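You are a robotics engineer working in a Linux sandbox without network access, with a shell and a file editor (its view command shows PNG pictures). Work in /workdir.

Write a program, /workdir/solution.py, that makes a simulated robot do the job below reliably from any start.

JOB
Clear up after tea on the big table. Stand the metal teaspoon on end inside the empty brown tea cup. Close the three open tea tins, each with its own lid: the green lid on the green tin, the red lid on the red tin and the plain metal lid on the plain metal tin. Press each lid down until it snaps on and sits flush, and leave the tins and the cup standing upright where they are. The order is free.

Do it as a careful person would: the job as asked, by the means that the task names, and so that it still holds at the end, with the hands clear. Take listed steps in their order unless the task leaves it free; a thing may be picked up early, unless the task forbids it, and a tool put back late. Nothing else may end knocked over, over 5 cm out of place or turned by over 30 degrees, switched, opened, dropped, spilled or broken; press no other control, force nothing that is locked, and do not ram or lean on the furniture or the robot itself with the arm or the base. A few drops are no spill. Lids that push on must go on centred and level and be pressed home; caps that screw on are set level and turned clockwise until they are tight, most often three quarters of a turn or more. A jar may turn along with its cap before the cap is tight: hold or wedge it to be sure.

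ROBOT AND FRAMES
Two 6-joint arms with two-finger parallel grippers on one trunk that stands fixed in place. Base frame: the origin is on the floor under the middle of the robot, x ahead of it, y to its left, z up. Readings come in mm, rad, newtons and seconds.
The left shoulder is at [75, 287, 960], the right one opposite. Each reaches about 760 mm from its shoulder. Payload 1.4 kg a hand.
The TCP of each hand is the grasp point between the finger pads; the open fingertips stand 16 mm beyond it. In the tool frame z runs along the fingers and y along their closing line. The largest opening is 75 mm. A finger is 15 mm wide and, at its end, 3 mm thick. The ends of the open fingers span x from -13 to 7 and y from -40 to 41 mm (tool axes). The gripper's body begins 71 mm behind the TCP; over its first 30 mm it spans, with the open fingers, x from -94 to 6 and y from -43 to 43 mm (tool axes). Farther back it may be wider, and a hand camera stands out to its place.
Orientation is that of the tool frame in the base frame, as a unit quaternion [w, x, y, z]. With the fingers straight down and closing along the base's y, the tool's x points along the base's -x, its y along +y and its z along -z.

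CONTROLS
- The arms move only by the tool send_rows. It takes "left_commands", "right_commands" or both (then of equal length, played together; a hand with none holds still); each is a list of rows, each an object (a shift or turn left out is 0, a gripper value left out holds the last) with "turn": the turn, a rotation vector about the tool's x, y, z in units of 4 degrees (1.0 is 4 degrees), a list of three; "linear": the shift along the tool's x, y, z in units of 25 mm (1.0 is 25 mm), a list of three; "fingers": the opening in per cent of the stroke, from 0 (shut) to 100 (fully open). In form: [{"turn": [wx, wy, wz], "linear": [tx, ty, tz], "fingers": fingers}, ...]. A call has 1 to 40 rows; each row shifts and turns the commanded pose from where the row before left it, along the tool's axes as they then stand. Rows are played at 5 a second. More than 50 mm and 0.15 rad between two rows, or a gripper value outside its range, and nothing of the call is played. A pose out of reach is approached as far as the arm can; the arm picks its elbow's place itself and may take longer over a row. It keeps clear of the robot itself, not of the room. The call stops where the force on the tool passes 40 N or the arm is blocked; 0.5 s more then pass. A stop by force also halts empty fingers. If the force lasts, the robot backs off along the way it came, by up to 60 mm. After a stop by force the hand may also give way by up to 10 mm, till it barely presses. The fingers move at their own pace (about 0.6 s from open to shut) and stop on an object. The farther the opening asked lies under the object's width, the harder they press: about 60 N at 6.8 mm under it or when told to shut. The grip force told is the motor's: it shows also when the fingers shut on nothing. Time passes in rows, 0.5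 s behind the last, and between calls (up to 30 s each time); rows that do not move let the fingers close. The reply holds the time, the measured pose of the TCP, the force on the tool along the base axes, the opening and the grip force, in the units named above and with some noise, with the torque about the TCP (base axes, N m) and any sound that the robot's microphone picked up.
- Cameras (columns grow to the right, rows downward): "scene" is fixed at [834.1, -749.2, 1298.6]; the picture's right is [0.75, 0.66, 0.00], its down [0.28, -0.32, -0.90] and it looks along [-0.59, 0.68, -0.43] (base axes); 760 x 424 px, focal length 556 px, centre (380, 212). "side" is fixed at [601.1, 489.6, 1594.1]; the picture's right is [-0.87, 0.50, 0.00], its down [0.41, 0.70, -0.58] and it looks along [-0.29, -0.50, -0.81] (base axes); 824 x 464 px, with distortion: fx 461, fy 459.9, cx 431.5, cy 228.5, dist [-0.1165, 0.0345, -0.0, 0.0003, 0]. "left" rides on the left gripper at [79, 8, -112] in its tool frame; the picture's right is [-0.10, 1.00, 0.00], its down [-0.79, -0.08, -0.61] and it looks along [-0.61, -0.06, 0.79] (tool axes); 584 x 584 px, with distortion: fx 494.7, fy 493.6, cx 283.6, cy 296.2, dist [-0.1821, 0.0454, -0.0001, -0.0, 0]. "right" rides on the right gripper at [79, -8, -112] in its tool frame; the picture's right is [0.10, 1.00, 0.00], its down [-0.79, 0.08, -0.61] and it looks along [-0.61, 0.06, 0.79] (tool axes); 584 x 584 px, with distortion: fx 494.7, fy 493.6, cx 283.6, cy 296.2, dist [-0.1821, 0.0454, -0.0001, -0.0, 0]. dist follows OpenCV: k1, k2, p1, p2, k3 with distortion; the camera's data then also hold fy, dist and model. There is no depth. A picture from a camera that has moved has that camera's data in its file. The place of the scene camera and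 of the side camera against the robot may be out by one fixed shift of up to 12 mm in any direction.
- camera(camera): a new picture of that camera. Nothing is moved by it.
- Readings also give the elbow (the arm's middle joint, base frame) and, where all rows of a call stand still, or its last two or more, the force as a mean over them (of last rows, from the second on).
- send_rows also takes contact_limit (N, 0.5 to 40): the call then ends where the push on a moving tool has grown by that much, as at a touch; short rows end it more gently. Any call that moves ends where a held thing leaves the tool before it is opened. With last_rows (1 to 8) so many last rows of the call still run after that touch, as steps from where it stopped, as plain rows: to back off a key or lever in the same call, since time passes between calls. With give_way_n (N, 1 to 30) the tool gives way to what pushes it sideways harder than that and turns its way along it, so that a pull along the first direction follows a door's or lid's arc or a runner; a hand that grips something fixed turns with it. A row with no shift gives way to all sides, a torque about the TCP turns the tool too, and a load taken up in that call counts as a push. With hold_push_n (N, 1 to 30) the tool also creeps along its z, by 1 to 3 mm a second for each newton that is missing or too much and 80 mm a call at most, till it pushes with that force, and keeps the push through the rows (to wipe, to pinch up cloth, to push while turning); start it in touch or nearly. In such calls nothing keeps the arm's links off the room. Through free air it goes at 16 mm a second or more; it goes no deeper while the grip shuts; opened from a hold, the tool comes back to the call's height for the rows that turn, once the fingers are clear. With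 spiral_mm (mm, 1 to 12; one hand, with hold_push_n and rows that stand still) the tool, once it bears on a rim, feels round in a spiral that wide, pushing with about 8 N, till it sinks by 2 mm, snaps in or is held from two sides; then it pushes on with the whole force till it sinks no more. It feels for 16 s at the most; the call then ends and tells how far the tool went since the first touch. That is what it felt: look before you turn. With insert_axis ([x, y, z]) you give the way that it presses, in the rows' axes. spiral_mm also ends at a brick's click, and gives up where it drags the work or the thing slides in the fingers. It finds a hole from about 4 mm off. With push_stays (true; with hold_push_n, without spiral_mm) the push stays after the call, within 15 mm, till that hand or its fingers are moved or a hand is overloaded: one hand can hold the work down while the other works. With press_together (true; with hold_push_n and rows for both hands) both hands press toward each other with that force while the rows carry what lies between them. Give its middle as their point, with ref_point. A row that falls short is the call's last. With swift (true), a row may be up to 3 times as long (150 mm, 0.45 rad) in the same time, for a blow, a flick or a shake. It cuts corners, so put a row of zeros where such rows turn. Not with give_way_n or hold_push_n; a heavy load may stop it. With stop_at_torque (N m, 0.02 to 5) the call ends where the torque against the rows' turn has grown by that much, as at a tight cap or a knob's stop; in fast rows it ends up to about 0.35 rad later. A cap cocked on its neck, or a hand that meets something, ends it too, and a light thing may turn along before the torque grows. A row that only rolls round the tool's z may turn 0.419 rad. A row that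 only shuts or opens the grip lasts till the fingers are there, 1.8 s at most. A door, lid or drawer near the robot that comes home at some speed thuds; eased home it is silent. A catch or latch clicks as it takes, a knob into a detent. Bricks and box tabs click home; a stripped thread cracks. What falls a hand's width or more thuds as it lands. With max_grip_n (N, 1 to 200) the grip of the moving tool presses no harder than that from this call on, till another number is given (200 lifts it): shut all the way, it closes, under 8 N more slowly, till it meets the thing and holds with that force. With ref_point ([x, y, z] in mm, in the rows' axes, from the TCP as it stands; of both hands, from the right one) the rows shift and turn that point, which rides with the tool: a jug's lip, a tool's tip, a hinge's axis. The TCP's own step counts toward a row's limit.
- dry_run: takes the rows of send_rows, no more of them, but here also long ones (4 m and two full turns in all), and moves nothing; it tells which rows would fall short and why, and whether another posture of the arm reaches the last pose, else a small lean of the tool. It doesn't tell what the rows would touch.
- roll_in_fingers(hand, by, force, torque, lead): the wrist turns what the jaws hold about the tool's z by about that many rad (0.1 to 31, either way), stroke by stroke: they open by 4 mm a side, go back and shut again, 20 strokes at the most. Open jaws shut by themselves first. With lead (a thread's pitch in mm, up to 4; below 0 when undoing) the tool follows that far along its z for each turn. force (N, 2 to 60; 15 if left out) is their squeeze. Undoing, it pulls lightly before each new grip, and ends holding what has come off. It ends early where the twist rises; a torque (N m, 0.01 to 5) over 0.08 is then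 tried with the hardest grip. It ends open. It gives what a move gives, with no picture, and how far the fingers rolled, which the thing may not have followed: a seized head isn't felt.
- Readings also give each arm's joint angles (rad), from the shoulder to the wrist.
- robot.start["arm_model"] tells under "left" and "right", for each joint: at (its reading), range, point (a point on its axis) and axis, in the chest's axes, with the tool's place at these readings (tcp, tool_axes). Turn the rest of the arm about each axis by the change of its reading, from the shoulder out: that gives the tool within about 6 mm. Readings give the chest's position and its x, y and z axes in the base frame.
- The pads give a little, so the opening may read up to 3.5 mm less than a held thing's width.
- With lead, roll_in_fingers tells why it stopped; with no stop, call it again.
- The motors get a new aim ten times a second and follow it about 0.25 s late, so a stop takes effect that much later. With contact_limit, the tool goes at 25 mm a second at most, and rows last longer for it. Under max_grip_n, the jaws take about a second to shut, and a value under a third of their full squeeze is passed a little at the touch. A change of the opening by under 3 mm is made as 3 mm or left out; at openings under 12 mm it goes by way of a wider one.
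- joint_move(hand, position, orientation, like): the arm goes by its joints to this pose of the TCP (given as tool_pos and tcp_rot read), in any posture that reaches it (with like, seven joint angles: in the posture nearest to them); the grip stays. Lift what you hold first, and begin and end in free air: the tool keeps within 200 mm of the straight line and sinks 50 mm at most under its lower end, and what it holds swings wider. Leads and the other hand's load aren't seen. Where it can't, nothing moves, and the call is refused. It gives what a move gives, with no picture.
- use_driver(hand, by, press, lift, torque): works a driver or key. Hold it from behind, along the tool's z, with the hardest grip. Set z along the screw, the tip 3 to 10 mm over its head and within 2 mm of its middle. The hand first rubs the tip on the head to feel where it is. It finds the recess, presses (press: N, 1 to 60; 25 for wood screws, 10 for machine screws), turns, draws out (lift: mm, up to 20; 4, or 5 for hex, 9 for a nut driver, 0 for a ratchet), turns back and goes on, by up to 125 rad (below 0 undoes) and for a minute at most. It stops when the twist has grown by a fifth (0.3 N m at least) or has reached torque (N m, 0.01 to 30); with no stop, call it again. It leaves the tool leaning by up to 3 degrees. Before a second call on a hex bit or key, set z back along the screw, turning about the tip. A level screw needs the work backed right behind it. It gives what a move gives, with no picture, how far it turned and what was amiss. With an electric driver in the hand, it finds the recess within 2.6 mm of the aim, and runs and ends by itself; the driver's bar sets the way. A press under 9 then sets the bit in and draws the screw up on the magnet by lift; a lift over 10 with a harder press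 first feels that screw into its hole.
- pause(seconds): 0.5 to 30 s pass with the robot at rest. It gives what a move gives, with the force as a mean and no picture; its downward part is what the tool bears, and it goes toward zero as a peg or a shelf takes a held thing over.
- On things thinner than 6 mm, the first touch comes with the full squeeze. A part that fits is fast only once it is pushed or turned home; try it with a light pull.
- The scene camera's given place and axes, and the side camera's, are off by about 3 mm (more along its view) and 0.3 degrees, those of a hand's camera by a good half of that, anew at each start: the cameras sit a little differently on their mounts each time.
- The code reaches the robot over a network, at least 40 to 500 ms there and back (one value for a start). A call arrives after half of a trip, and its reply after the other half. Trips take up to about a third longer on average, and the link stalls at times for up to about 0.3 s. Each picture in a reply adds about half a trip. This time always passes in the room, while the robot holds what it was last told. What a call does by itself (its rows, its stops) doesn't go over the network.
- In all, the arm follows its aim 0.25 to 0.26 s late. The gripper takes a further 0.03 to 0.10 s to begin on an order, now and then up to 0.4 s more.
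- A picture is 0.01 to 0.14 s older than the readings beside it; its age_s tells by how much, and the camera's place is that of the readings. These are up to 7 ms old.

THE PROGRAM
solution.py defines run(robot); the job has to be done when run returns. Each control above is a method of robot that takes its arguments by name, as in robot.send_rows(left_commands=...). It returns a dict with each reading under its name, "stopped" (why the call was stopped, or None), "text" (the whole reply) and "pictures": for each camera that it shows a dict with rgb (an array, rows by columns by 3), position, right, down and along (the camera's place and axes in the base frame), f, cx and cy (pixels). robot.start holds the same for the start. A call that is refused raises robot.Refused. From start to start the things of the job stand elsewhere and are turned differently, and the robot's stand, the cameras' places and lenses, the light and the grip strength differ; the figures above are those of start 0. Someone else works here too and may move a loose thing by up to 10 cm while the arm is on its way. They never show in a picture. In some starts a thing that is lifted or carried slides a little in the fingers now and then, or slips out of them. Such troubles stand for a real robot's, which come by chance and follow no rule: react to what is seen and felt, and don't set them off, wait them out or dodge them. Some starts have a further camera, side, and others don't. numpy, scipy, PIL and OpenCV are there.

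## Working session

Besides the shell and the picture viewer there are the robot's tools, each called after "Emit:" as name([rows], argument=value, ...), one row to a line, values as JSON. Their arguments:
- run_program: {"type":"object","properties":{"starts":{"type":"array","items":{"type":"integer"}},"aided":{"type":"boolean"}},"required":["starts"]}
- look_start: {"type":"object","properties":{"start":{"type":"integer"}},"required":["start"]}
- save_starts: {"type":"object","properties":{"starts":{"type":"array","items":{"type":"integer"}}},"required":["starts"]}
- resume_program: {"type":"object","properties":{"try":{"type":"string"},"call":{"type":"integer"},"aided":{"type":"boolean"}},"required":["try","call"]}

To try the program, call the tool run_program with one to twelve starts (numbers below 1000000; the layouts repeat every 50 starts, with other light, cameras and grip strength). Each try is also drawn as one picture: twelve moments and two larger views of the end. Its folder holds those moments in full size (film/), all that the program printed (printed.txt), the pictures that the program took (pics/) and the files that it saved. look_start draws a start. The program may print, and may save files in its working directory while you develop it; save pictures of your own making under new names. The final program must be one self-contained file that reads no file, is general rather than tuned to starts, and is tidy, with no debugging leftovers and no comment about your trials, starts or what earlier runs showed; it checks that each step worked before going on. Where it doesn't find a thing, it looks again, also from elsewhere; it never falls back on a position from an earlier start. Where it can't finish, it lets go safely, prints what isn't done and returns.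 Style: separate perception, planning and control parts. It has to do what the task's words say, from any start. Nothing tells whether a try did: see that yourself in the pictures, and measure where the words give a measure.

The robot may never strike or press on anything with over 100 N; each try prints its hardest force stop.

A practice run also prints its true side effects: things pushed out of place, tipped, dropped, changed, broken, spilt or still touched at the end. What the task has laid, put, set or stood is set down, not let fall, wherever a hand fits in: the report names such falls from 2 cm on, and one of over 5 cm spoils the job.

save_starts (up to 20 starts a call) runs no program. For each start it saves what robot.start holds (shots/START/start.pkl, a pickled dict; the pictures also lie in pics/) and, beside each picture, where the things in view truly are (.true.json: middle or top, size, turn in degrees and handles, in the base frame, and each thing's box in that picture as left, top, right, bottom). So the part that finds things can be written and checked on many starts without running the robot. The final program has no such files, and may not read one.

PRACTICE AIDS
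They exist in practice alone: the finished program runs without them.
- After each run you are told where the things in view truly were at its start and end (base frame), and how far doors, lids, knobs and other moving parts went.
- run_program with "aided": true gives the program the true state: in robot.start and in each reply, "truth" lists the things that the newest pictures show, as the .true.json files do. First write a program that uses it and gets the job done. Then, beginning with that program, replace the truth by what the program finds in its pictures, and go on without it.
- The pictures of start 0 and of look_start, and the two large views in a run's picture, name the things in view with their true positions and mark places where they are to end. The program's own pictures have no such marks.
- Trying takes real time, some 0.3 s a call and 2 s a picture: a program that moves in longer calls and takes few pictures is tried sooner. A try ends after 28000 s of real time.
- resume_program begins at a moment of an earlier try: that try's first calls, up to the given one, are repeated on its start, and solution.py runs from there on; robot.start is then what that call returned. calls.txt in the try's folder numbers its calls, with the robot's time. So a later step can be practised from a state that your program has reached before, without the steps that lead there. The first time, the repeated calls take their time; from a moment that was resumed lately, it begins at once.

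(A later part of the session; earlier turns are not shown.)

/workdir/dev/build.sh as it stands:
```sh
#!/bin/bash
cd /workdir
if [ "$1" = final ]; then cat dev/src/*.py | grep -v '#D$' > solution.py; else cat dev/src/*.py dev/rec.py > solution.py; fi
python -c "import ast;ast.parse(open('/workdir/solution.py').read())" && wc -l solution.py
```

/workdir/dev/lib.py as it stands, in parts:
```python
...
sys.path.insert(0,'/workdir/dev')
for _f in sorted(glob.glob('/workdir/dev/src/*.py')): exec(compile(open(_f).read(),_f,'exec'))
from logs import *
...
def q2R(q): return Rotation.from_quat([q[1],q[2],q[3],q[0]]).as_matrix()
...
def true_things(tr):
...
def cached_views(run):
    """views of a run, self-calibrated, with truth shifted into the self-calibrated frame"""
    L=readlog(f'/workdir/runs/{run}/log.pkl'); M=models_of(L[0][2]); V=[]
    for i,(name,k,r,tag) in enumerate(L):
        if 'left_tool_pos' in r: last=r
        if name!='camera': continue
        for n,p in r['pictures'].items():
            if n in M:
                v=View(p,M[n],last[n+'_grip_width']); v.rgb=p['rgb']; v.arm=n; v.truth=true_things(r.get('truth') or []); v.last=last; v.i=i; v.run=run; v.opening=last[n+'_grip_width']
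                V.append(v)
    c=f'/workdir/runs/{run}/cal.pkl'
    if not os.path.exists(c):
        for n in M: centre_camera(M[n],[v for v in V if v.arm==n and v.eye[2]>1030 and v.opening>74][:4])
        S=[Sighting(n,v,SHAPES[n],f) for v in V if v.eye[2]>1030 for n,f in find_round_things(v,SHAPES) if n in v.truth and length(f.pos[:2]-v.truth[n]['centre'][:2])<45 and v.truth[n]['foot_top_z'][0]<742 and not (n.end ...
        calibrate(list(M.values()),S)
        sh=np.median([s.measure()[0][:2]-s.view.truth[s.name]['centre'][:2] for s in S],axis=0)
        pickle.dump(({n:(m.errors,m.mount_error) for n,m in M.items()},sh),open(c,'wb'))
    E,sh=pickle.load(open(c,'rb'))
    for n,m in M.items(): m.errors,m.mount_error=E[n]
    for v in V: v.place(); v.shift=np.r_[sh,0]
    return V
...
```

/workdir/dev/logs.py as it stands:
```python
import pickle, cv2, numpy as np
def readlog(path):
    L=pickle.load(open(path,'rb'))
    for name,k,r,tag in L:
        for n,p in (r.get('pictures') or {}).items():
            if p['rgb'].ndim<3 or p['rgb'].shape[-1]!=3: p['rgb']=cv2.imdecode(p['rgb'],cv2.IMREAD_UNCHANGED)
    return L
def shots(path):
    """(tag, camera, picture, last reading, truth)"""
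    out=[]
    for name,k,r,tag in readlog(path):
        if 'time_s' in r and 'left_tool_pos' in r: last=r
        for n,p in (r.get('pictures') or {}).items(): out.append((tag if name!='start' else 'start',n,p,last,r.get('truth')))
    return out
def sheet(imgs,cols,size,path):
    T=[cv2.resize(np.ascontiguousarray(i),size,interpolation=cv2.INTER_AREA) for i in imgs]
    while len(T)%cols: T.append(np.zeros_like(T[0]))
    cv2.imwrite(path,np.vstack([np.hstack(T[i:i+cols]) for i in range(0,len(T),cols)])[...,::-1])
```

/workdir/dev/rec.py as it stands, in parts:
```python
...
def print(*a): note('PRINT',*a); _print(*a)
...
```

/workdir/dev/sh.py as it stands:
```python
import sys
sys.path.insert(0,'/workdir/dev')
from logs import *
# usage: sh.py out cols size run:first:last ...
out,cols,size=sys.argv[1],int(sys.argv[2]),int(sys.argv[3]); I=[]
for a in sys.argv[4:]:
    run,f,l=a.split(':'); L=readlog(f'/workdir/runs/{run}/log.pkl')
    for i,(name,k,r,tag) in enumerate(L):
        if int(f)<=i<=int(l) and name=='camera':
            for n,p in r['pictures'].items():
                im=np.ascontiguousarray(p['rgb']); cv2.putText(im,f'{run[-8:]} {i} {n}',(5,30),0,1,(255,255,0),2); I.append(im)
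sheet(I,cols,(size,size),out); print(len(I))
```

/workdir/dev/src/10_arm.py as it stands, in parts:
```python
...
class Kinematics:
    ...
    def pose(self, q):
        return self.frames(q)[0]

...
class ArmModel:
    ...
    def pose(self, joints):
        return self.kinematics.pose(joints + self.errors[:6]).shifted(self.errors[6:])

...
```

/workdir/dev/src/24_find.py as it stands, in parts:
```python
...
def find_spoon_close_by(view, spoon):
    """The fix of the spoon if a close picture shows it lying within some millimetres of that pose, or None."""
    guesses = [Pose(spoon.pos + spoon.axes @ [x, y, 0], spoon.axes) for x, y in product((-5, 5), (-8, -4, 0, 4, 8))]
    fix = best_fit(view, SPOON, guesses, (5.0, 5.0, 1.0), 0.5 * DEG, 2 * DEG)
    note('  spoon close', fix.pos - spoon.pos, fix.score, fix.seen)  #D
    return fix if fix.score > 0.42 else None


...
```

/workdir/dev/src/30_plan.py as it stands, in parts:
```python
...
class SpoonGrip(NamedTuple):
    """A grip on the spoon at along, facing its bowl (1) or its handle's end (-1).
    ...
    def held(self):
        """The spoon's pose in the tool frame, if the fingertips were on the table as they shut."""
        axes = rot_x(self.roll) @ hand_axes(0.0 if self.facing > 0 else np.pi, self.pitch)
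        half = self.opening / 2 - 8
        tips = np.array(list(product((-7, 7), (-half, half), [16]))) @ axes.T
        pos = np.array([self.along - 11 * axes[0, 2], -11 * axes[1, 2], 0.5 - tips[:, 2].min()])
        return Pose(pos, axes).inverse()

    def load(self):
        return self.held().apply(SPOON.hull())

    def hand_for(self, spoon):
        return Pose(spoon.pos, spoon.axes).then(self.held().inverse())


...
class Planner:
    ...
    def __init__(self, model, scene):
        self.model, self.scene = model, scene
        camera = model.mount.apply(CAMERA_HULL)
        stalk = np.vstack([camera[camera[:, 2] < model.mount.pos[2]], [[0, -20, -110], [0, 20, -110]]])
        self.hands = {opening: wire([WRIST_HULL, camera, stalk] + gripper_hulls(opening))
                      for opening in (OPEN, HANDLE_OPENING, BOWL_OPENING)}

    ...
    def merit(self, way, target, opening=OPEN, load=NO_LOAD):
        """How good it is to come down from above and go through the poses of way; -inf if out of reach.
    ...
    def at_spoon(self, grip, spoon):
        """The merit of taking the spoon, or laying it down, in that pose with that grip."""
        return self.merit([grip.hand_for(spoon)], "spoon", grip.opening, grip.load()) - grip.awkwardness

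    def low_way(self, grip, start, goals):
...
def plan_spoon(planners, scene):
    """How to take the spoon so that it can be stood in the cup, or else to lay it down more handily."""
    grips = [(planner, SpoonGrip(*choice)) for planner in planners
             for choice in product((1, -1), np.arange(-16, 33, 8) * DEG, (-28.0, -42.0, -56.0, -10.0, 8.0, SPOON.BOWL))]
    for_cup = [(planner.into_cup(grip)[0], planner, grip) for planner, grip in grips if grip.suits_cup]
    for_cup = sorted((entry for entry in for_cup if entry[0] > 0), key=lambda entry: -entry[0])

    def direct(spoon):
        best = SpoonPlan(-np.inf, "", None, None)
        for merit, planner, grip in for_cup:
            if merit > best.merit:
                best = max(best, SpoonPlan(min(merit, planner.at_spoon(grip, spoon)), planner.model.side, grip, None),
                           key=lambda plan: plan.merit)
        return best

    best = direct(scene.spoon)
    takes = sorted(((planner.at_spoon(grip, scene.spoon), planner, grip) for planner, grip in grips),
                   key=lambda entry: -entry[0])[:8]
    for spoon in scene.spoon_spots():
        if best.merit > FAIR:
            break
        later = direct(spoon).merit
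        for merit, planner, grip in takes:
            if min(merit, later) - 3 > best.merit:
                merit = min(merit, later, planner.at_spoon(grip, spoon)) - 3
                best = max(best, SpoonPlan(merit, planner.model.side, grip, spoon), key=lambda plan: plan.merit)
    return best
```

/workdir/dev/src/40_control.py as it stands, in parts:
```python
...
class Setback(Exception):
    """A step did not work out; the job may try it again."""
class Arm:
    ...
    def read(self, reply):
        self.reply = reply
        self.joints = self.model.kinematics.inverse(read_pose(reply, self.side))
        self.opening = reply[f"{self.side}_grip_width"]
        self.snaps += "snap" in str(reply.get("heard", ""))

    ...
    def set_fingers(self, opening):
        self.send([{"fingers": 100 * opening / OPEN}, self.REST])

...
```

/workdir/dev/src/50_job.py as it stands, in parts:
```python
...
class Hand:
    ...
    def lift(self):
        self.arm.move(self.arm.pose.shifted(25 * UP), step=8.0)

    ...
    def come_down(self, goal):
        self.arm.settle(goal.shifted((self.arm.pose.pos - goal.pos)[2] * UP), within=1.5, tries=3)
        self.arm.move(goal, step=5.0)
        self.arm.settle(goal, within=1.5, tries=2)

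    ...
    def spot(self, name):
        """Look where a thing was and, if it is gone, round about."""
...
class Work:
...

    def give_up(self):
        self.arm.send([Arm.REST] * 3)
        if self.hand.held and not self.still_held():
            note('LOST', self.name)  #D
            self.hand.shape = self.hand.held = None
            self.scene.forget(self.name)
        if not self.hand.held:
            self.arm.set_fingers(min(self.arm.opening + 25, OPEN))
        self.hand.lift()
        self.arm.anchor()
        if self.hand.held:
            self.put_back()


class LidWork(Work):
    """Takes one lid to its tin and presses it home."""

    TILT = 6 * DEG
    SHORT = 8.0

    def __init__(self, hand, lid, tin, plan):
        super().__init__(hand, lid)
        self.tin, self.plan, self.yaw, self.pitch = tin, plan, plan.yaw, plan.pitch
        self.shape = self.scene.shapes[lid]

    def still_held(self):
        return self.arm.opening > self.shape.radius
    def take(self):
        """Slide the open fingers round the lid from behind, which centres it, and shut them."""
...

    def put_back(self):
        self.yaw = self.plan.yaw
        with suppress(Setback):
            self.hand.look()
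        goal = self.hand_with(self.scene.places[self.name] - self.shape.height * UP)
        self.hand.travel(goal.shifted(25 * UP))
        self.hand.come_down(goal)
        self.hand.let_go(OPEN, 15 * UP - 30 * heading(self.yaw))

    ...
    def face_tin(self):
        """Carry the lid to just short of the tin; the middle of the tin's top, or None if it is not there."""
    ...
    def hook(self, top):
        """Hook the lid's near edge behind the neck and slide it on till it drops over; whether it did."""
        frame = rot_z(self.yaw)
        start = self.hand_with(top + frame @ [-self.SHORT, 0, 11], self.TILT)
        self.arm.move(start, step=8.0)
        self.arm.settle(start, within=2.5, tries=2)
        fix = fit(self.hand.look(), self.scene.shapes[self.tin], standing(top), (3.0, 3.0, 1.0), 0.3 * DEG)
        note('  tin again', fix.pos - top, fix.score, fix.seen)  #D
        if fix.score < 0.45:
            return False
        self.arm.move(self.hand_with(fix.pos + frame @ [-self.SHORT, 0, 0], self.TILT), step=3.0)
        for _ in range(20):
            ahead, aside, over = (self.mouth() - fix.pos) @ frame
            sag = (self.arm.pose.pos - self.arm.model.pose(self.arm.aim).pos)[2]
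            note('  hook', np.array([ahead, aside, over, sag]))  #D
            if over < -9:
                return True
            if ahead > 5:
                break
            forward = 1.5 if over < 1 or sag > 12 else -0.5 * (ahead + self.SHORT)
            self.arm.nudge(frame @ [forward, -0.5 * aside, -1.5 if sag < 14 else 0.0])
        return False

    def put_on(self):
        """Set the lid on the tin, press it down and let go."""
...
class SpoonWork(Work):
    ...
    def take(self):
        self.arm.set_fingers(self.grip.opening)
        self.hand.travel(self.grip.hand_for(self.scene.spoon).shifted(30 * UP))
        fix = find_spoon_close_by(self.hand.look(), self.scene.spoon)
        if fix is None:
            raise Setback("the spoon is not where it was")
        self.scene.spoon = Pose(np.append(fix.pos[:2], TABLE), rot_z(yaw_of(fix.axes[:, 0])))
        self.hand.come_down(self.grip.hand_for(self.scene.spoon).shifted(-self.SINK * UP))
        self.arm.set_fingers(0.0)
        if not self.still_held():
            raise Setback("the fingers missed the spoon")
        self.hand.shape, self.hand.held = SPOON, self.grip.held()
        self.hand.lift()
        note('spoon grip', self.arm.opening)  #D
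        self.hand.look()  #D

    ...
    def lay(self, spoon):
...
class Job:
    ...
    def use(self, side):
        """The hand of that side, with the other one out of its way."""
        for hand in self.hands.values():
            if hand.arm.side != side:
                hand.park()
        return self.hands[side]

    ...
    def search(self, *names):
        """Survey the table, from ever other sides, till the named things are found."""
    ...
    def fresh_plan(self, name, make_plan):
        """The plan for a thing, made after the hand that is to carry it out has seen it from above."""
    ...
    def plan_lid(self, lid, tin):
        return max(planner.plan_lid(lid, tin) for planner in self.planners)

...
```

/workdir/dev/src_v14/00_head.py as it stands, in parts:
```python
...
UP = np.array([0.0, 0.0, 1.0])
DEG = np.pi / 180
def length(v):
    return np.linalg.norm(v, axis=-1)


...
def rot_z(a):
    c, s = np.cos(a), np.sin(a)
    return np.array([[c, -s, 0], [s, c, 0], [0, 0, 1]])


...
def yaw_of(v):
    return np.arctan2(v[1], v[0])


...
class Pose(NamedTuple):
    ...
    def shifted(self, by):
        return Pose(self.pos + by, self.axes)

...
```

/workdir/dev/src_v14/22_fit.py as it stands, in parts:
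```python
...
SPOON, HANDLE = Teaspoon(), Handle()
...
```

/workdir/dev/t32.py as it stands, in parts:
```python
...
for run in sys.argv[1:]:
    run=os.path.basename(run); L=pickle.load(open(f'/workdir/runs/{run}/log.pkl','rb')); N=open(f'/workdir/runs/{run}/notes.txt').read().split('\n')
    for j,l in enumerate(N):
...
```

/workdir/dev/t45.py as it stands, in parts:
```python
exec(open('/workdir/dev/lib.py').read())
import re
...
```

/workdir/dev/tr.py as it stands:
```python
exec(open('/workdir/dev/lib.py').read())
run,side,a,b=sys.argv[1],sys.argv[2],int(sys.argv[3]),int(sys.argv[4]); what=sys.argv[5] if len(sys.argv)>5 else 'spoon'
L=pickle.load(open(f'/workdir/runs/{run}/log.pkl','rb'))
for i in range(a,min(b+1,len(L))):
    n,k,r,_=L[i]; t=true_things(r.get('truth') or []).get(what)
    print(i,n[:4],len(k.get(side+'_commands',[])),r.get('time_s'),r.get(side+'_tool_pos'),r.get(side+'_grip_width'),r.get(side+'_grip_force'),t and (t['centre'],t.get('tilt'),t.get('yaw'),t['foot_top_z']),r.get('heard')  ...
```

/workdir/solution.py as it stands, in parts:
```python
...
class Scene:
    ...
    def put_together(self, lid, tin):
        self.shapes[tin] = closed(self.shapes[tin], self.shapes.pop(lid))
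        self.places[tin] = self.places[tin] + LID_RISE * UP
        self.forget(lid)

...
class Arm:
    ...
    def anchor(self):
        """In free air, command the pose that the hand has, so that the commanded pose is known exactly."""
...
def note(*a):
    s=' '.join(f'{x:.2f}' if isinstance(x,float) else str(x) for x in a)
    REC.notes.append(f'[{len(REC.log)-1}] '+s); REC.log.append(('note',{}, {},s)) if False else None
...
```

```bash
cd /workdir && python - <<'E'
def sub(f,a,b):
    p='/workdir/dev/src/'+f; s=open(p).read(); assert s.count(a)==1,(f,a,s.count(a)); open(p,'w').write(s.replace(a,b))
sub('30_plan.py','''        half = self.opening / 2 - 8
        tips = np.array(list(product((-7, 7), (-half, half), [16]))) @ axes.T
''','''        tips = np.array(list(product((-7, 7), (-self.opening / 2, self.opening / 2), [16]))) @ axes.T
''')
sub('24_find.py','fix.score > 0.42 else','fix.score > 0.33 else')
sub('30_plan.py','''    grips = [(planner, SpoonGrip(*choice)) for planner in planners
             for choice in product((1, -1), np.arange(-16, 33, 8) * DEG, (-28.0, -42.0, -56.0, -10.0, 8.0, SPOON.BOWL))]
''','''    choices = [*product((1, -1), np.arange(-16, 33, 8) * DEG, (-28.0, -42.0, -56.0, -10.0, 8.0, SPOON.BOWL)),
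               *product((1, -1), np.arange(-16, 33, 16) * DEG, (-10.0, 8.0, SPOON.BOWL), (-24 * DEG, 24 * DEG))]
    grips = [(planner, SpoonGrip(*choice)) for planner in planners for choice in choices]
''')
sub('30_plan.py','''        return self.merit([grip.hand_for(spoon)], "spoon", grip.opening, grip.load()) - grip.awkwardness
''','''        merit = self.merit([grip.hand_for(spoon)], "spoon", grip.opening, grip.load())
        return merit - grip.awkwardness - 2 * self.failed_grips.count(grip)
''')
sub('30_plan.py','''        self.model, self.scene = model, scene
        camera''','''        self.model, self.scene = model, scene
        self.failed_grips = []
        camera''')
sub('50_job.py','''        self.hand.come_down(self.grip.hand_for(self.scene.spoon).shifted(-self.SINK * UP))
        self.arm.set_fingers(0.0)
''','''        goal = self.grip.hand_for(self.scene.spoon)
        self.hand.come_down(goal.shifted(-self.SINK * UP))
        if length(self.arm.pose.pos - goal.pos) > 9:
            raise Setback("the hand did not get down to the spoon")
        self.arm.set_fingers(0.0)
''')
sub('50_job.py','''    def put_back(self):
        self.lay(self.scene.spoon)
''','''    def give_up(self):
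        self.hand.planner.failed_grips.append(self.grip)
        super().give_up()

    def put_back(self):
        self.lay(self.scene.spoon)
''')
E
cat > dev/t46.py <<'E'
exec(open('/workdir/dev/lib.py').read())
import re
run,tin=sys.argv[1],sys.argv[2]+' tin'
L=pickle.load(open(f'/workdir/runs/{run}/log.pkl','rb')); N=open(f'/workdir/runs/{run}/notes.txt').read().split('\n')
a=[j for j,l in enumerate(N) if f'plan {sys.argv[2]} lid' in l][0]; b=[j for j,l in enumerate(N) if j>a and 'closed' in l][0]
side=N[a].split()[4]; t0=None
for l in N[a:b+1]:
    i=int(l[1:l.index(']')]); w=l.split()
    T=true_things(L[i][2].get('truth') or []); t=T.get(tin); d=T.get(sys.argv[2]+' lid')
    if w[1] in('hook','press','closed','tin') and t:
        t0=t0 or t
        print(l[:48].ljust(48),'tin',np.array(t['centre'][:2])-t0['centre'][:2],(t['yaw']-t0['yaw']+180)%360-180,t.get('tilt'),'lid',d and (np.array(d['centre'])-t['centre'],d.get('tilt')),np.round(L[i][2].get(side+'_force',[0])).astype(int))
E
python dev/t46.py 019_start22 red;  python dev/t46.py 019_start12 green
```

```text
[104] tin 17.03 (array([443.4, 116.2, 849.2]), 0 tin [0. 0.] 0.0 0 lid (array([-36.,  11.,  95.]), 1) [0]
[106]   tin again [ 0.1  0.5 -0. ] 0.74 0.53     tin [0. 0.] 0.0 0 lid (array([-11.,   2.,  79.]), 6) [0]
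[107]   hook [-10.7  -1.   -0.3   5.6]           tin [0. 0.] 0.0 0 lid (array([-11.,   2.,  68.]), 6) [0 0 1]
[108]   hook [-8.5 -0.4 -0.7  6.8]               tin [1. 0.] -2.0 0 lid (array([-10.,   1.,  68.]), 6) [-2  0  3]
[109]   hook [-7.2  0.  -0.9  8.1]               tin [1. 1.] -3.0 0 lid (array([-9.,  1., 68.]), 7) [-3  1  3]
[110]   hook [-5.8  0.5 -1.1  9.3]               tin [2. 1.] -4.0 0 lid (array([-8.,  1., 68.]), 7) [-3  2  2]
[111]   hook [-2.2  1.5 -1.1 10.8]               tin [3. 2.] -8.0 0 lid (array([-6.,  0., 68.]), 7) [-4  2  2]
[112]   hook [ 1.1  1.8 -1.2 12.2]               tin [5. 2.] -10.0 0 lid (array([-4., -1., 68.]), 8) [-4  2  3]
[113]   hook [ 3.   1.7 -1.4 13.5]               tin [5. 2.] -11.0 0 lid (array([-2., -1., 68.]), 8) [-6  3  4]
[114]   hook [ 5.8  2.5 -1.8 14.6]               tin [6. 2.] -12.0 1 lid (array([-1., -1., 67.]), 8) [-8  4  5]
[117] tin 17.01 (array([448.2, 116.1, 848.9]), 0 tin [5. 1.] -12.0 0 lid (array([-40.,   8.,  94.]), 0) [0]
[120]   tin again [1.  2.3 0.8] 0.74 0.53        tin [5. 1.] -12.0 0 lid (array([-9.,  1., 79.]), 6) [0]
[121]   hook [-9.6 -0.8 -0.8  5.2]               tin [5. 1.] -12.0 0 lid (array([-10.,   2.,  69.]), 6) [-1  0  2]
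[122]   hook [-9.  -0.1 -1.9  5.6]               tin [5. 1.] -13.0 0 lid (array([-9.,  2., 68.]), 6) [-2  0  1]
[123]   hook [-7.3  0.3 -2.   7. ]               tin [6. 2.] -14.0 0 lid (array([-8.,  1., 68.]), 6) [-3  1  3]
[124]   hook [-5.   0.6 -2.2  8.3]               tin [6. 3.] -17.0 0 lid (array([-6.,  1., 68.]), 7) [-4  2  2]
[125]   hook [-1.3  1.2 -2.4  9.5]               tin [8. 3.] -21.0 0 lid (array([-5.,  0., 67.]), 7) [-5  2  2]
[126]   hook [ 1.   1.4 -3.  10.5]               tin [9. 3.] -23.0 0 lid (array([-3.,  0., 67.]), 7) [-4  2  2]
[127]   hook [ -0.1   1.5 -10.4   4.6]           tin [7. 4.] -24.0 0 lid (array([-2., -1., 58.]), 6) [-3  1  1]
[128]   press 4 [-5.1  1.8 -8.8]                 tin [3. 5.] -23.0 0 lid (array([-1.,  0., 50.]), 1) [-4  1  0]
[129]   press 7 [ -5.5   0.8 -12.9]              tin [1. 5.] -23.0 1 lid (array([ 1., -1., 46.]), 1) [0 0 7]
[130]   press 10 [ -4.8   1.6 -14. ]             tin [1. 5.] -24.0 0 lid (array([ 1., -1., 46.]), 1) [-3  2 13]
[131]   press 13 [ -4.1   1.6 -16. ]             tin [3. 4.] -24.0 0 lid (array([ 0.,  0., 44.]), 0) [-6  3 16]
[136] closed True (array([446. , 120.9, 853.7]), tin [3. 5.] -24.0 0 lid (array([ 0.,  0., 45.]), 0) [0]
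[78] tin 14.28 (array([ 597.5, -119.4,  848.9]), tin [0. 0.] 0.0 0 lid (array([-39.,  -7.,  96.]), 1) [0]
[82]   tin again [-0.   0.1  1.3] 0.70 0.64      tin [0. 0.] 0.0 0 lid (array([-6.,  1., 81.]), 8) [0]
[83]   hook [-9.5 -0.1  0.4  7.7]                tin [0. 0.] 0.0 0 lid (array([-10.,   0.,  69.]), 7) [0 0 1]
[84]   hook [-9.6 -0.1 -1.   7.8]                tin [0. 0.] 0.0 0 lid (array([-10.,   0.,  67.]), 7) [-2 -1  1]
[85]   hook [-9.4 -0.2 -1.2  9.1]                tin [0. 0.] 0.0 0 lid (array([-10.,   0.,  67.]), 7) [-5 -2  2]
[86]   hook [-5.7 -0.6 -1.4 10.3]                tin [1. 0.] 3.0 0 lid (array([-7.,  0., 67.]), 8) [-7 -3  2]
[87]   hook [-4.1 -0.8 -1.5 11.7]                tin [ 2. -1.] 4.0 0 lid (array([-7.,  1., 67.]), 8) [-5 -1  2]
[88]   hook [-2.4 -1.1 -1.6 13.2]                tin [ 2. -1.] 6.0 0 lid (array([-5.,  1., 67.]), 8) [-5 -1  2]
[89]   hook [-0.  -1.  -1.6 14.6]                tin [ 3. -1.] 8.0 0 lid (array([-4.,  1., 67.]), 8) [-6 -2  3]
[90]   hook [ 1.7 -1.1 -1.9 14.3]                tin [ 4. -1.] 9.0 0 lid (array([-3.,  1., 67.]), 8) [-7 -2  3]
[91]   hook [ 3.4 -0.3 -3.9 12.4]                tin [ 5. -1.] 10.0 0 lid (array([-2.,  2., 64.]), 8) [-6 -2  2]
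[92]   hook [ 4.8  0.6 -5.  12.7]                tin [6. 0.] 11.0 0 lid (array([-2.,  2., 63.]), 8) [-5 -1  1]
[93]   hook [  4.4  -0.4 -11.1   8.1]            tin [6. 1.] 11.0 0 lid (array([-2.,  1., 57.]), 8) [-5 -2  1]
[94]   press 4 [ -4.1  -1.8 -11.5]               tin [2. 2.] 10.0 0 lid (array([ 0.,  0., 47.]), 1) [-6 -2  0]
[95]   press 7 [ -3.2  -0.6 -13.8]               tin [2. 2.] 10.0 0 lid (array([ 1.,  0., 46.]), 1) [-5 -3  9]
[96]   press 10 [ -3.7  -0.6 -14.4]              tin [2. 2.] 10.0 0 lid (array([ 1.,  0., 46.]), 1) [ 1  1 12]
[97]   press 13 [ -4.4  -0.4 -15.7]              tin [2. 2.] 10.0 0 lid (array([ 0.,  0., 44.]), 0) [-2 -1 16]
[102] closed True (array([ 593.6, -121.4,  854.6 tin [-3. -1.] 18.0 0 lid (array([ 0.,  0., 45.]), 0) [0]
```

```bash
cd /workdir && cat > dev/t47.py <<'E'
exec(open('/workdir/dev/lib.py').read())
import re
rows=[]
def num(l): return np.array(re.findall(r'-?\d+\.\d*',l),float)
for run in sys.argv[1:]:
    L=pickle.load(open(f'{run}/log.pkl','rb')); N=open(f'{run}/notes.txt').read().split('\n'); cur=None
    for l in N:
        w=l.split()
        if len(w)<2: continue
        i=int(w[0][1:-1])
        if w[1]=='plan' and w[3]=='lid': cur=dict(c=w[2],side=w[4],h=[],p=[],run=run[5:],tries=0)
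        if not cur: continue
        if w[1]=='hook': cur['h'].append((i,num(l)))
        if w[1]=='tin' and w[2]=='again': cur['a']=cur.get('a',i); cur['tries']+=1
        if w[1]=='press': cur['p'].append(i)
        if w[1]=='closed' and cur['p']:
            def tt(i,n='tin'):
                for j in range(i,i-8,-1):
                    T=L[j][2].get('truth') or []; base={'metal':'tea tin'}.get(cur['c'],'tea caddy')+(' lid' if n=='lid' else ''); P=L[cur['h'][0][0]][2][cur['side']+'_tool_pos']
                    c=[t for t in T if t['name']==base and 'size' in t and length(np.array(t['centre'][:2])-P[:2])<70 and (n=='tin' or t['centre'][2]>800)]
                    if c: return c[0]
            ts=[tt(j) for j in (cur['a'],cur['h'][-1][0],cur['p'][-1],i)]
            if None in ts or tt(cur['h'][0][0],'lid') is None: cur=None; continue
            d=lambda a,b:(b['yaw']-a['yaw']+180)%360-180
            i0,e=cur['h'][0]; R=q2R(L[i0][2][cur['side']+'_tcp_rot']); yaw=yaw_of(R[:,2])
            off=(np.array(tt(i0,'lid')['centre'])-tt(i0)['centre'])@rot_z(yaw)
            rows.append((cur['run'],cur['c'],cur['tries'],len(cur['h']),e[0],e[1],off[0]-1.4,off[1],length(np.array(ts[1]['centre'])-ts[0]['centre']),d(ts[0],ts[1]),d(ts[1],ts[2]),d(ts[2],ts[3]),d(ts[0],ts[3]))); cur=None
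for kind in ('caddy','metal'):
    A=np.array([r[2:] for r in rows if (r[1]=='metal')==(kind=='metal')])
    print(kind,len(A),'cols: tries steps estA estS trueA trueS drag turnHook turnPress turnRelease total')
    print(' mean',A.mean(0).round(1)); print(' std ',A.std(0).round(1)); print(' max ',np.abs(A).max(0).round(1)); print(' err',(A[:,4:6]-A[:,2:4]).mean(0),(A[:,4:6]-A[:,2:4]).std(0),'corr turn~aside',np.corrcoef(A[:,5],A[:,7])[0,1].round(2),'retries',(A[:,0]>1).sum())
for r in rows:
    if abs(r[-1])>=13 or r[2]>1: print(r[0],r[1],np.round(r[2:],1))
E
python dev/t47.py runs/013* runs/014* runs/019*
```

```text
caddy 60 cols: tries steps estA estS trueA trueS drag turnHook turnPress turnRelease total
 mean [  1.2   9.3  -9.2   0.  -11.7  -0.    3.3  -1.5  -0.2  -0.9  -2.7]
 std  [0.5 3.9 1.  0.7 1.2 1.1 1.8 9.3 0.7 3.6 9.5]
 max  [ 4.  27.  11.6  2.1 15.5  2.5  9.2 24.   2.  10.  24. ]
 err [-2.56 -0.03] [0.8  1.16] corr turn~aside 0.71 retries 8
metal 30 cols: tries steps estA estS trueA trueS drag turnHook turnPress turnRelease total
 mean [  1.    7.9  -9.7   0.2 -12.8   0.3   0.9  -0.7   0.1   0.2  -0.5]
 std  [0.2 2.2 0.8 0.6 1.1 0.9 0.8 1.7 0.4 0.7 1.9]
 max  [ 2.  18.  11.   1.7 15.3  2.6  4.2  9.   1.   3.   9. ]
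 err [-3.12  0.1 ] [0.72 1.08] corr turn~aside 0.53 retries 1
013_start11 green [  2.   18.   -9.9   0.1 -14.3  -1.7   5.9 -12.    0.    0.  -12. ]
013_start11 metal [  2.   18.  -10.9  -1.1 -14.    0.4   1.4  -2.   -1.    0.   -3. ]
013_start5 green [  1.    7.   -8.2   0.  -11.4   0.2   4.2 -13.   -1.    0.  -14. ]
013_start7 green [  1.    8.   -8.9  -0.1 -12.   -1.9   4.6 -13.   -1.    1.  -13. ]
014_start14 green [  1.    8.  -10.1   0.8 -12.1  -1.1   3.3 -13.   -2.    0.  -15. ]
014_start15 green [  2.   16.   -9.6   0.7 -13.6  -0.1   7.1 -16.    0.    0.  -16. ]
014_start17 red [  2.   18.   -9.7  -0.6 -12.4   0.2   3.2  -4.    0.   -4.   -8. ]
014_start19 red [  1.    8.   -9.3  -1.1 -12.3  -1.8   3.7 -10.   -1.   -8.  -19. ]
014_start8 green [  1.   10.   -6.6   0.4 -10.4   0.8   5.1   9.    0.    9.   18. ]
019_start12 green [  1.   11.   -9.5  -0.1 -11.4   0.6   6.2  11.   -1.    8.   18. ]
019_start13 green [  2.   17.  -11.6   0.6 -15.5   0.1   6.1   5.    0.   -1.    4. ]
019_start20 red [  1.    9.   -9.9  -0.1 -12.4  -1.    4.4  -9.    0.   -7.  -16. ]
019_start21 green [  2.   17.  -10.   -0.3 -13.4  -0.5   9.2 -20.    0.    0.  -20. ]
019_start22 red [  2.   15.  -10.7  -1.  -12.5  -1.4   8.1 -24.    0.    0.  -24. ]
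019_start25 red [  1.    9.   -9.1   0.5 -12.1  -1.6   4.6 -12.   -2.    0.  -14. ]
019_start28 green [  4.   27.   -9.8   0.5 -12.4   0.9   3.2   1.    0.    0.    1. ]
019_start29 red [  2.   19.   -7.6   0.2 -10.4   1.1   6.1  21.    0.   -2.   19. ]
```

```bash
cd /workdir && sed -i 's/if ahead > 5:/if ahead > 7:/' dev/src/50_job.py && cat > dev/x5.py <<'E'

SETS=[(8,6),(5,6),(5,4.5),(3,4.5),(5,3),(3,3)]
def _exp(robot):
    job=Job(robot); sc=job.scene
    for h in job.hands.values(): h.arm.anchor()
    job.search(*sc.shapes)
    for c in ('green','red'):
        lid,tin=c+' lid',c+' tin'
        def tr(h):
            for j in range(1,9):
                t=[t for t in robot.log[-j][2].get('truth',[]) if t['name']=='tea caddy' and length(np.array(t['centre'][:2])-sc.places[tin][:2])<50]
                if t: return np.array(t[0]['centre'][:2]+[t[0]['yaw']])
        try:
            plan=job.fresh_plan(lid,lambda: job.plan_lid(lid,tin)); hand=job.use(plan.side)
            with LidWork(hand,lid,tin,plan) as w:
                w.take()
                for short,tilt in (SETS+SETS)[::1 if c=='red' else -1]:
                    w.SHORT,w.TILT=short,tilt*DEG
                    top=w.face_tin()
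                    if top is None:
                        hand.spot(tin); continue
                    a=tr(hand); n=len(robot.notes); ok=w.hook(top); b=tr(hand)
                    steps=sum('hook' in l for l in robot.notes[n:])
                    note('EXP',c,short,tilt,int(ok),steps,length((b-a)[:2]),(b[2]-a[2]+180)%360-180)
                    hand.lift()
                w.put_on()
            sc.put_together(lid,tin)
        except Setback as e: note('EXP!',str(e)[:60])
_run=_exp
E
bash dev/build.sh && cat dev/x5.py >> solution.py
```

```text
1670 solution.py
```

Emit:
run_program(starts=[22,21,12,28], aided=true)

```text
start 22: the program ran to its end; ended at 552 s after 364 calls; force stops 0; side effects: none; picture: runs/021_start22/film.png
truly, at the start (base frame, mm): tea caddy middle [497.0, -267.0, 794.0], turned -65.0 degrees; tea caddy middle [443.0, 114.0, 794.0], turned 172.0 degrees; tea tin middle [456.0, -33.0, 805.0], turned 123.0 degrees; teaspoon middle [333.0, 18.0, 747.0], turned 119.0 degrees; brown tea cup middle [477.0, 270.0, 779.0], turned 45.0 degrees; tea caddy lid middle [350.0, 140.0, 754.0], turned 90.0 degrees; tea caddy lid middle [350.0, -240.0, 754.0], turned 90.0 degrees; tea tin lid middle [340.0, -120.0, 754.0], turned 90.0 degrees; coffee mill crank middle [640.0, 253.0, 907.0], turned to -0.0 degrees (shut 0.0, open 360.0); sesame mortar middle [630.0, 90.0, 772.0], turned 90.0 degrees; pestle middle [630.0, 196.0, 753.0], turned 91.0 degrees; takoyaki griddle switch middle [561.0, -340.0, 770.0], turned to -0.0 degrees (shut 0.0, open 20.0); green tea cup middle [600.0, -60.0, 779.0], turned 90.0 degrees; portable gas stove cartridge lever middle [556.0, -683.0, 785.0], slid to 0.0 (shut 0.0, open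 30.0); coffee mill middle [640.0, 310.0, 808.0], turned -90.0 degrees; coffee mill drawer middle [630.0, 310.0, 765.0], slid to -0.0 (shut 0.0, open 70.0)
truly, at the end (base frame, mm): tea caddy middle [503.0, -264.0, 794.0], turned -73.0 degrees; tea caddy middle [448.0, 118.0, 794.0], turned 172.0 degrees; tea tin middle [456.0, -33.0, 805.0], turned 123.0 degrees; teaspoon middle [333.0, 18.0, 747.0], turned 119.0 degrees; brown tea cup middle [477.0, 270.0, 779.0], turned 45.0 degrees; tea caddy lid middle [448.0, 118.0, 839.0], turned 102.0 degrees; sesame mortar middle [630.0, 90.0, 772.0], turned 90.0 degrees; pestle middle [630.0, 196.0, 753.0], turned 91.0 degrees; coffee mill crank middle [640.0, 253.0, 907.0], turned to -0.0 degrees (shut 0.0, open 360.0); tea tin lid middle [340.0, -120.0, 754.0], turned 90.0 degrees; green tea cup middle [600.0, -60.0, 779.0], turned 90.0 degrees; coffee mill drawer middle [630.0, 310.0, 765.0], slid to -0.0 (shut 0.0, open 70.0); coffee mill middle [640.0, 310.0, 808.0], turned -90.0 degrees; tea caddy lid middle [503.0, -264.0, 839.0], turned 61.0 degrees; coffee bean cup middle [750.0, 210.0, 770.0], turned 90.0 degrees; takoyaki griddle switch middle [561.0, -340.0, 770.0], turned to -0.0 degrees (shut 0.0, open 20.0)
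truly, parts that move: coffee mill crank turns from 0 (shut) to 360 (open) degrees: -0 at the start, -0 to -0 on the way, -0 at the end; takoyaki griddle switch turns from 0 (shut) to 20 (open) degrees: -0 at the start, -0 to -0 on the way, -0 at the end; portable gas stove cartridge lever slides from 0 (shut) to 30 (open) mm: 0 at the start, 0 to 0 on the way, 0 at the end; coffee mill drawer slides from 0 (shut) to 70 (open) mm: -0 at the start, -0 to -0 on the way, -0 at the end; pickle press screw turns from 0 (shut) to 2160 (open) degrees: 0 at the start, 0 to 0 on the way, 0 at the end; pickle press spindle slides from 0 (shut) to 121 (open) mm: 0 at the start, 0 to 0 on the way, 0 at the end; pickle press plate slides from 0 (shut) to 25 (open) mm: -0 at the start, -0 to -0 on the way, -0 at the end; kitchen timer start key slides from 0 (shut) to 3 (open) mm: -0 at the start, -0 to -0 on the way, -0 at the end

start 21: the program ran to its end; ended at 673 s after 402 calls; force stops 0; side effects: caddy was pushed out of place; picture: runs/021_start21/film.png
truly, at the start (base frame, mm): tea caddy middle [518.0, -296.0, 794.0], turned -28.0 degrees; tea caddy middle [498.0, 92.0, 794.0], turned -108.0 degrees; tea tin middle [535.0, -48.0, 805.0], turned 35.0 degrees; teaspoon middle [374.0, -2.0, 747.0], turned -126.0 degrees; brown tea cup middle [471.0, 264.0, 779.0], turned 68.0 degrees; tea caddy lid middle [400.0, 140.0, 754.0], turned 90.0 degrees; tea tin lid middle [390.0, -120.0, 754.0], turned 90.0 degrees; tea caddy lid middle [400.0, -240.0, 754.0], turned 90.0 degrees
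truly, at the end (base frame, mm): tea caddy middle [544.0, -280.0, 794.0], turned -72.0 degrees; tea caddy middle [501.0, 96.0, 794.0], turned -115.0 degrees; tea tin middle [535.0, -48.0, 805.0], turned 35.0 degrees; teaspoon middle [374.0, -2.0, 747.0], turned -126.0 degrees; brown tea cup middle [471.0, 264.0, 779.0], turned 68.0 degrees; tea caddy lid middle [501.0, 96.0, 839.0], turned 105.0 degrees; sesame mortar middle [680.0, 90.0, 772.0], turned 90.0 degrees; pestle middle [680.0, 196.0, 753.0], turned 91.0 degrees; tea tin lid middle [390.0, -120.0, 754.0], turned 90.0 degrees; green tea cup middle [650.0, -60.0, 779.0], turned 90.0 degrees; coffee mill crank middle [690.0, 253.0, 907.0], turned to -0.0 degrees (shut 0.0, open 360.0); coffee mill drawer middle [680.0, 310.0, 765.0], slid to -0.0 (shut 0.0, open 70.0); coffee mill middle [690.0, 310.0, 808.0], turned -90.0 degrees; coffee bean cup middle [800.0, 210.0, 770.0], turned 90.0 degrees; tea caddy lid middle [544.0, -280.0, 839.0], turned 93.0 degrees; takoyaki griddle switch middle [611.0, -340.0, 770.0], turned to -0.0 degrees (shut 0.0, open 20.0)
truly, parts that move: coffee mill crank turns from 0 (shut) to 360 (open) degrees: -0 at the start, -0 to -0 on the way, -0 at the end; coffee mill drawer slides from 0 (shut) to 70 (open) mm: -0 at the start, -0 to -0 on the way, -0 at the end; pickle press screw turns from 0 (shut) to 2160 (open) degrees: 0 at the start, 0 to 0 on the way, 0 at the end; pickle press spindle slides from 0 (shut) to 121 (open) mm: 0 at the start, 0 to 0 on the way, 0 at the end; pickle press plate slides from 0 (shut) to 25 (open) mm: -0 at the start, -0 to -0 on the way, -0 at the end; kitchen timer start key slides from 0 (shut) to 3 (open) mm: -0 at the start, -0 to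 -0 on the way, -0 at the end; takoyaki griddle switch turns from 0 (shut) to 20 (open) degrees: -0 at the start, -0 to -0 on the way, -0 at the end

start 12: the program ran to its end; ended at 344 s after 213 calls; force stops 0; side effects: none; picture: runs/021_start12/film.png
truly, at the start (base frame, mm): tea caddy middle [579.0, -144.0, 794.0], turned -143.0 degrees; tea caddy middle [571.0, 159.0, 794.0], turned -34.0 degrees; tea tin middle [535.0, -22.0, 805.0], turned 165.0 degrees; teaspoon middle [430.0, 108.0, 747.0], turned -166.0 degrees; brown tea cup middle [447.0, 285.0, 779.0], turned -96.0 degrees; tea caddy lid middle [450.0, 190.0, 754.0], turned 90.0 degrees; tea tin lid middle [440.0, -70.0, 754.0], turned 90.0 degrees; tea caddy lid middle [450.0, -190.0, 754.0], turned 90.0 degrees
truly, at the end (base frame, mm): tea caddy middle [579.0, -144.0, 794.0], turned -143.0 degrees; tea caddy middle [581.0, 161.0, 794.0], turned -52.0 degrees; tea tin middle [535.0, -22.0, 805.0], turned 165.0 degrees; teaspoon middle [430.0, 108.0, 747.0], turned -166.0 degrees; brown tea cup middle [447.0, 285.0, 779.0], turned -96.0 degrees; tea caddy lid middle [581.0, 161.0, 839.0], turned 46.0 degrees; sesame mortar middle [730.0, 140.0, 772.0], turned 90.0 degrees; pestle middle [730.0, 246.0, 753.0], turned 91.0 degrees; coffee mill crank middle [740.0, 303.0, 907.0], turned to -0.0 degrees (shut 0.0, open 360.0); green tea cup middle [700.0, -10.0, 779.0], turned 90.0 degrees; tea tin lid middle [440.0, -70.0, 754.0], turned 90.0 degrees; coffee mill drawer middle [730.0, 360.0, 765.0], slid to -0.0 (shut 0.0, open 70.0); coffee mill middle [740.0, 360.0, 808.0], turned -90.0 degrees; coffee bean cup middle [850.0, 260.0, 770.0], turned 90.0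 degrees; tea caddy lid middle [450.0, -190.0, 754.0], turned 90.0 degrees; takoyaki griddle middle [750.0, -220.0, 775.0], turned -90.0 degrees
truly, parts that move: coffee mill crank turns from 0 (shut) to 360 (open) degrees: -0 at the start, -0 to -0 on the way, -0 at the end; coffee mill drawer slides from 0 (shut) to 70 (open) mm: -0 at the start, -0 to -0 on the way, -0 at the end; pickle press screw turns from 0 (shut) to 2160 (open) degrees: 0 at the start, 0 to 0 on the way, 0 at the end; pickle press spindle slides from 0 (shut) to 121 (open) mm: 0 at the start, 0 to 0 on the way, 0 at the end; takoyaki griddle switch turns from 0 (shut) to 20 (open) degrees: -0 at the start, -0 to -0 on the way, -0 at the end; portable gas stove cartridge lever slides from 0 (shut) to 30 (open) mm: 0 at the start, 0 to 0 on the way, 0 at the end; toaster browning dial turns from 0 (shut) to 250 (open) degrees: 100 at the start, 100 to 100 on the way, 100 at the end

start 28: the program ran to its end; ended at 649 s after 393 calls; force stops 0; side effects: none; picture: runs/021_start28/film.png
truly, at the start (base frame, mm): tea caddy middle [499.0, -245.0, 794.0], turned -71.0 degrees; tea caddy middle [537.0, 50.0, 794.0], turned 57.0 degrees; tea tin middle [504.0, -121.0, 805.0], turned -115.0 degrees; teaspoon middle [379.0, -33.0, 747.0], turned -176.0 degrees; brown tea cup middle [418.0, 215.0, 779.0], turned -29.0 degrees; tea caddy lid middle [400.0, 90.0, 754.0], turned 90.0 degrees; tea caddy lid middle [400.0, -290.0, 754.0], turned 90.0 degrees; tea tin lid middle [390.0, -170.0, 754.0], turned 90.0 degrees; takoyaki griddle switch middle [611.0, -390.0, 770.0], turned to -0.0 degrees (shut 0.0, open 20.0)
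truly, at the end (base frame, mm): tea caddy middle [505.0, -247.0, 794.0], turned -66.0 degrees; tea caddy middle [539.0, 49.0, 794.0], turned 60.0 degrees; tea tin middle [504.0, -121.0, 805.0], turned -115.0 degrees; teaspoon middle [379.0, -33.0, 747.0], turned -176.0 degrees; brown tea cup middle [418.0, 215.0, 779.0], turned -29.0 degrees; tea caddy lid middle [539.0, 49.0, 839.0], turned 99.0 degrees; sesame mortar middle [680.0, 40.0, 772.0], turned 90.0 degrees; pestle middle [680.0, 146.0, 753.0], turned 91.0 degrees; green tea cup middle [650.0, -110.0, 779.0], turned 90.0 degrees; coffee mill crank middle [690.0, 203.0, 907.0], turned to -0.0 degrees (shut 0.0, open 360.0); tea tin lid middle [390.0, -170.0, 754.0], turned 90.0 degrees; coffee mill drawer middle [680.0, 260.0, 765.0], slid to -0.0 (shut 0.0, open 70.0); coffee mill middle [690.0, 260.0, 808.0], turned -90.0 degrees; tea caddy lid middle [505.0, -247.0, 839.0], turned 73.0 degrees; coffee bean cup middle [800.0, 160.0, 770.0], turned 90.0 degrees; takoyaki griddle switch middle [611.0, -390.0, 770.0], turned to -0.0 degrees (shut 0.0, open 20.0)
truly, parts that move: takoyaki griddle switch turns from 0 (shut) to 20 (open) degrees: -0 at the start, -0 to -0 on the way, -0 at the end; coffee mill crank turns from 0 (shut) to 360 (open) degrees: -0 at the start, -0 to -0 on the way, -0 at the end; coffee mill drawer slides from 0 (shut) to 70 (open) mm: -0 at the start, -0 to -0 on the way, -0 at the end; pickle press screw turns from 0 (shut) to 2160 (open) degrees: 0 at the start, 0 to 0 on the way, 0 at the end; pickle press plate slides from 0 (shut) to 25 (open) mm: -0 at the start, -0 to -0 on the way, -0 at the end
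```

```bash
cd /workdir && bash dev/build.sh; cat > dev/t48.py <<'E'
import sys,numpy as np,collections
D=collections.defaultdict(list)
for r in sys.argv[1:]:
    for l in open(r+'/notes.txt'):
        w=l.split()
        if len(w)>1 and w[1]=='EXP!' or 'Traceback' in l: print(r,l[:100])
        if len(w)>1 and w[1]=='EXP': D[tuple(w[3:-4])].append([float(x) for x in w[-4:]])
for k,v in D.items():
    v=np.array(v); print(k,len(v),'ok',int(v[:,0].sum()),'steps %.1f drag %.1f rms turn %.1f'%(v[:,1].mean(),v[:,2].mean(),np.sqrt((v[:,3]**2).mean())),' '.join(f"{t:.0f}{'' if o else '!'}" for o,t in v[:,[0,3]]))
E
python dev/t48.py runs/021*
```

```text
1670 solution.py
runs/021_start12 [38] EXP! the green lid did not come between the fingers

('8', '6') 14 ok 14 steps 7.4 drag 1.8 rms turn 5.6 0 -6 -13 -3 -1 0 -1 2 9 9 -3 -6 1 -2
('5', '6') 14 ok 14 steps 6.1 drag 1.0 rms turn 2.9 0 -6 0 3 0 3 0 -1 -3 -4 0 3 -1 -5
('5', '4.50') 14 ok 14 steps 6.1 drag 1.4 rms turn 4.9 -7 -1 -2 -1 3 2 -5 -7 7 7 4 -1 8 3
('3', '4.50') 14 ok 14 steps 5.4 drag 1.3 rms turn 3.8 0 6 -6 -3 0 0 -3 5 0 -7 1 0 -5 -3
('5', '3') 14 ok 14 steps 6.6 drag 2.5 rms turn 4.8 -1 6 -8 -8 -4 -2 -2 -3 -6 -4 -2 2 5 6
('3', '3') 14 ok 14 steps 5.8 drag 1.4 rms turn 3.3 -6 -1 -3 -2 0 -2 -6 6 -5 0 0 1 0 0
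```

```bash
cd /workdir && sed -i 's/SHORT = 8.0/SHORT = 4.5/' dev/src/50_job.py && sed -n 1,14p runs/021_start12/notes.txt | cut -c1-160; python dev/tr.py 021_start12 right 26 38 "green lid" | cut -c1-150; python dev/sh.py /tmp/a.png 4 400 021_start12:22:38
```

```text
[21] survey {'red lid': array([406., 204.]), 'red tin': array([530., 180.]), 'cup': array([397., 297.]), 'metal tin': array([507.,  -4.]), 'green lid': array([ 
[24] spot green lid [ 432.2 -178.9  768. ] 0 0
[24] plan green lid right 15.60 (18.015835688700736, 29.999999999999996)
[27] lid [ 434.3 -177.7  770.4] 0.85
[29]   settle [-0.1  0.1 -1.6] [-0.1 -0.1  0. ] 1
[33]   settle [-29.9  -9.8  -3.1] [-2.2  7.1  0.8] 2
[38] EXP! the green lid did not come between the fingers
[41] spot red lid [440.9 200.9 768. ] 0 0
[41] plan red lid left 7.11 (35.405610614821256, 29.999999999999996)
[44] lid [440.2 201.  769.4] 0.85
[47]   settle [ 0.4 -0.  -0.5] [-0.2 -0.  -0.1] 2
[48]   settle [ 1.6 -0.7  1.4] [-0.2  0.   0. ] 0
[49]   round [2.6 0.6 0.1] [ 1.1  1.2 -1.3]
[53]   held [-3.1 -0.2 -2.6] [-0.2  0.2  0.1]
26 send 17 52.5 [415.0, -200.4, 804.1] 75.1 0.1 ([450.0, -190.0, 754.0], 0, 90.0, [740.0, 768.0]) 
27 came 0 None None None None ([450.0, -190.0, 754.0], 0, 90.0, [740.0, 768.0]) 
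28 send 6 55.2 [416.6, -198.5, 759.1] 75.1 0.0 ([450.0, -190.0, 754.0], 0, 90.0, [740.0, 768.0]) 
29 send 2 56.4 [419.3, -197.6, 758.1] 75.1 0.0 ([450.0, -190.0, 754.0], 0, 90.0, [740.0, 768.0]) 
30 send 14 60.0 [423.0, -196.8, 756.9] 74.7 0.0 ([450.0, -190.0, 754.0], 0, 90.0, [740.0, 768.0]) 
31 send 2 61.2 [423.3, -196.3, 756.7] 74.7 0.0 ([450.0, -190.0, 754.0], 0, 90.0, [740.0, 768.0]) 
32 send 2 62.4 [423.4, -196.0, 757.1] 74.7 0.1 ([450.0, -190.0, 754.0], 0, 90.0, [740.0, 768.0]) 
33 send 2 63.6 [423.0, -197.0, 756.4] 74.7 0.0 ([450.0, -190.0, 754.0], 0, 90.0, [740.0, 768.0]) 
34 came 0 None None None None ([450.0, -190.0, 754.0], 0, 90.0, [740.0, 768.0]) 
35 send 3 65.5 [422.9, -197.0, 756.4] 74.7 0.1 ([450.0, -190.0, 754.0], 0, 90.0, [740.0, 768.0]) 
36 send 2 66.7 [422.9, -197.0, 756.4] 74.7 0.0 ([450.0, -190.0, 754.0], 0, 90.0, [740.0, 768.0]) 
37 send 6 68.7 [422.4, -197.6, 780.2] 75.1 0.1 ([450.0, -190.0, 754.0], 0, 90.0, [740.0, 768.0]) 
38 join 0 69.7 [422.2, -197.4, 780.0] 75.1 0.1 ([450.0, -190.0, 754.0], 0, 90.0, [740.0, 768.0]) 
3
```

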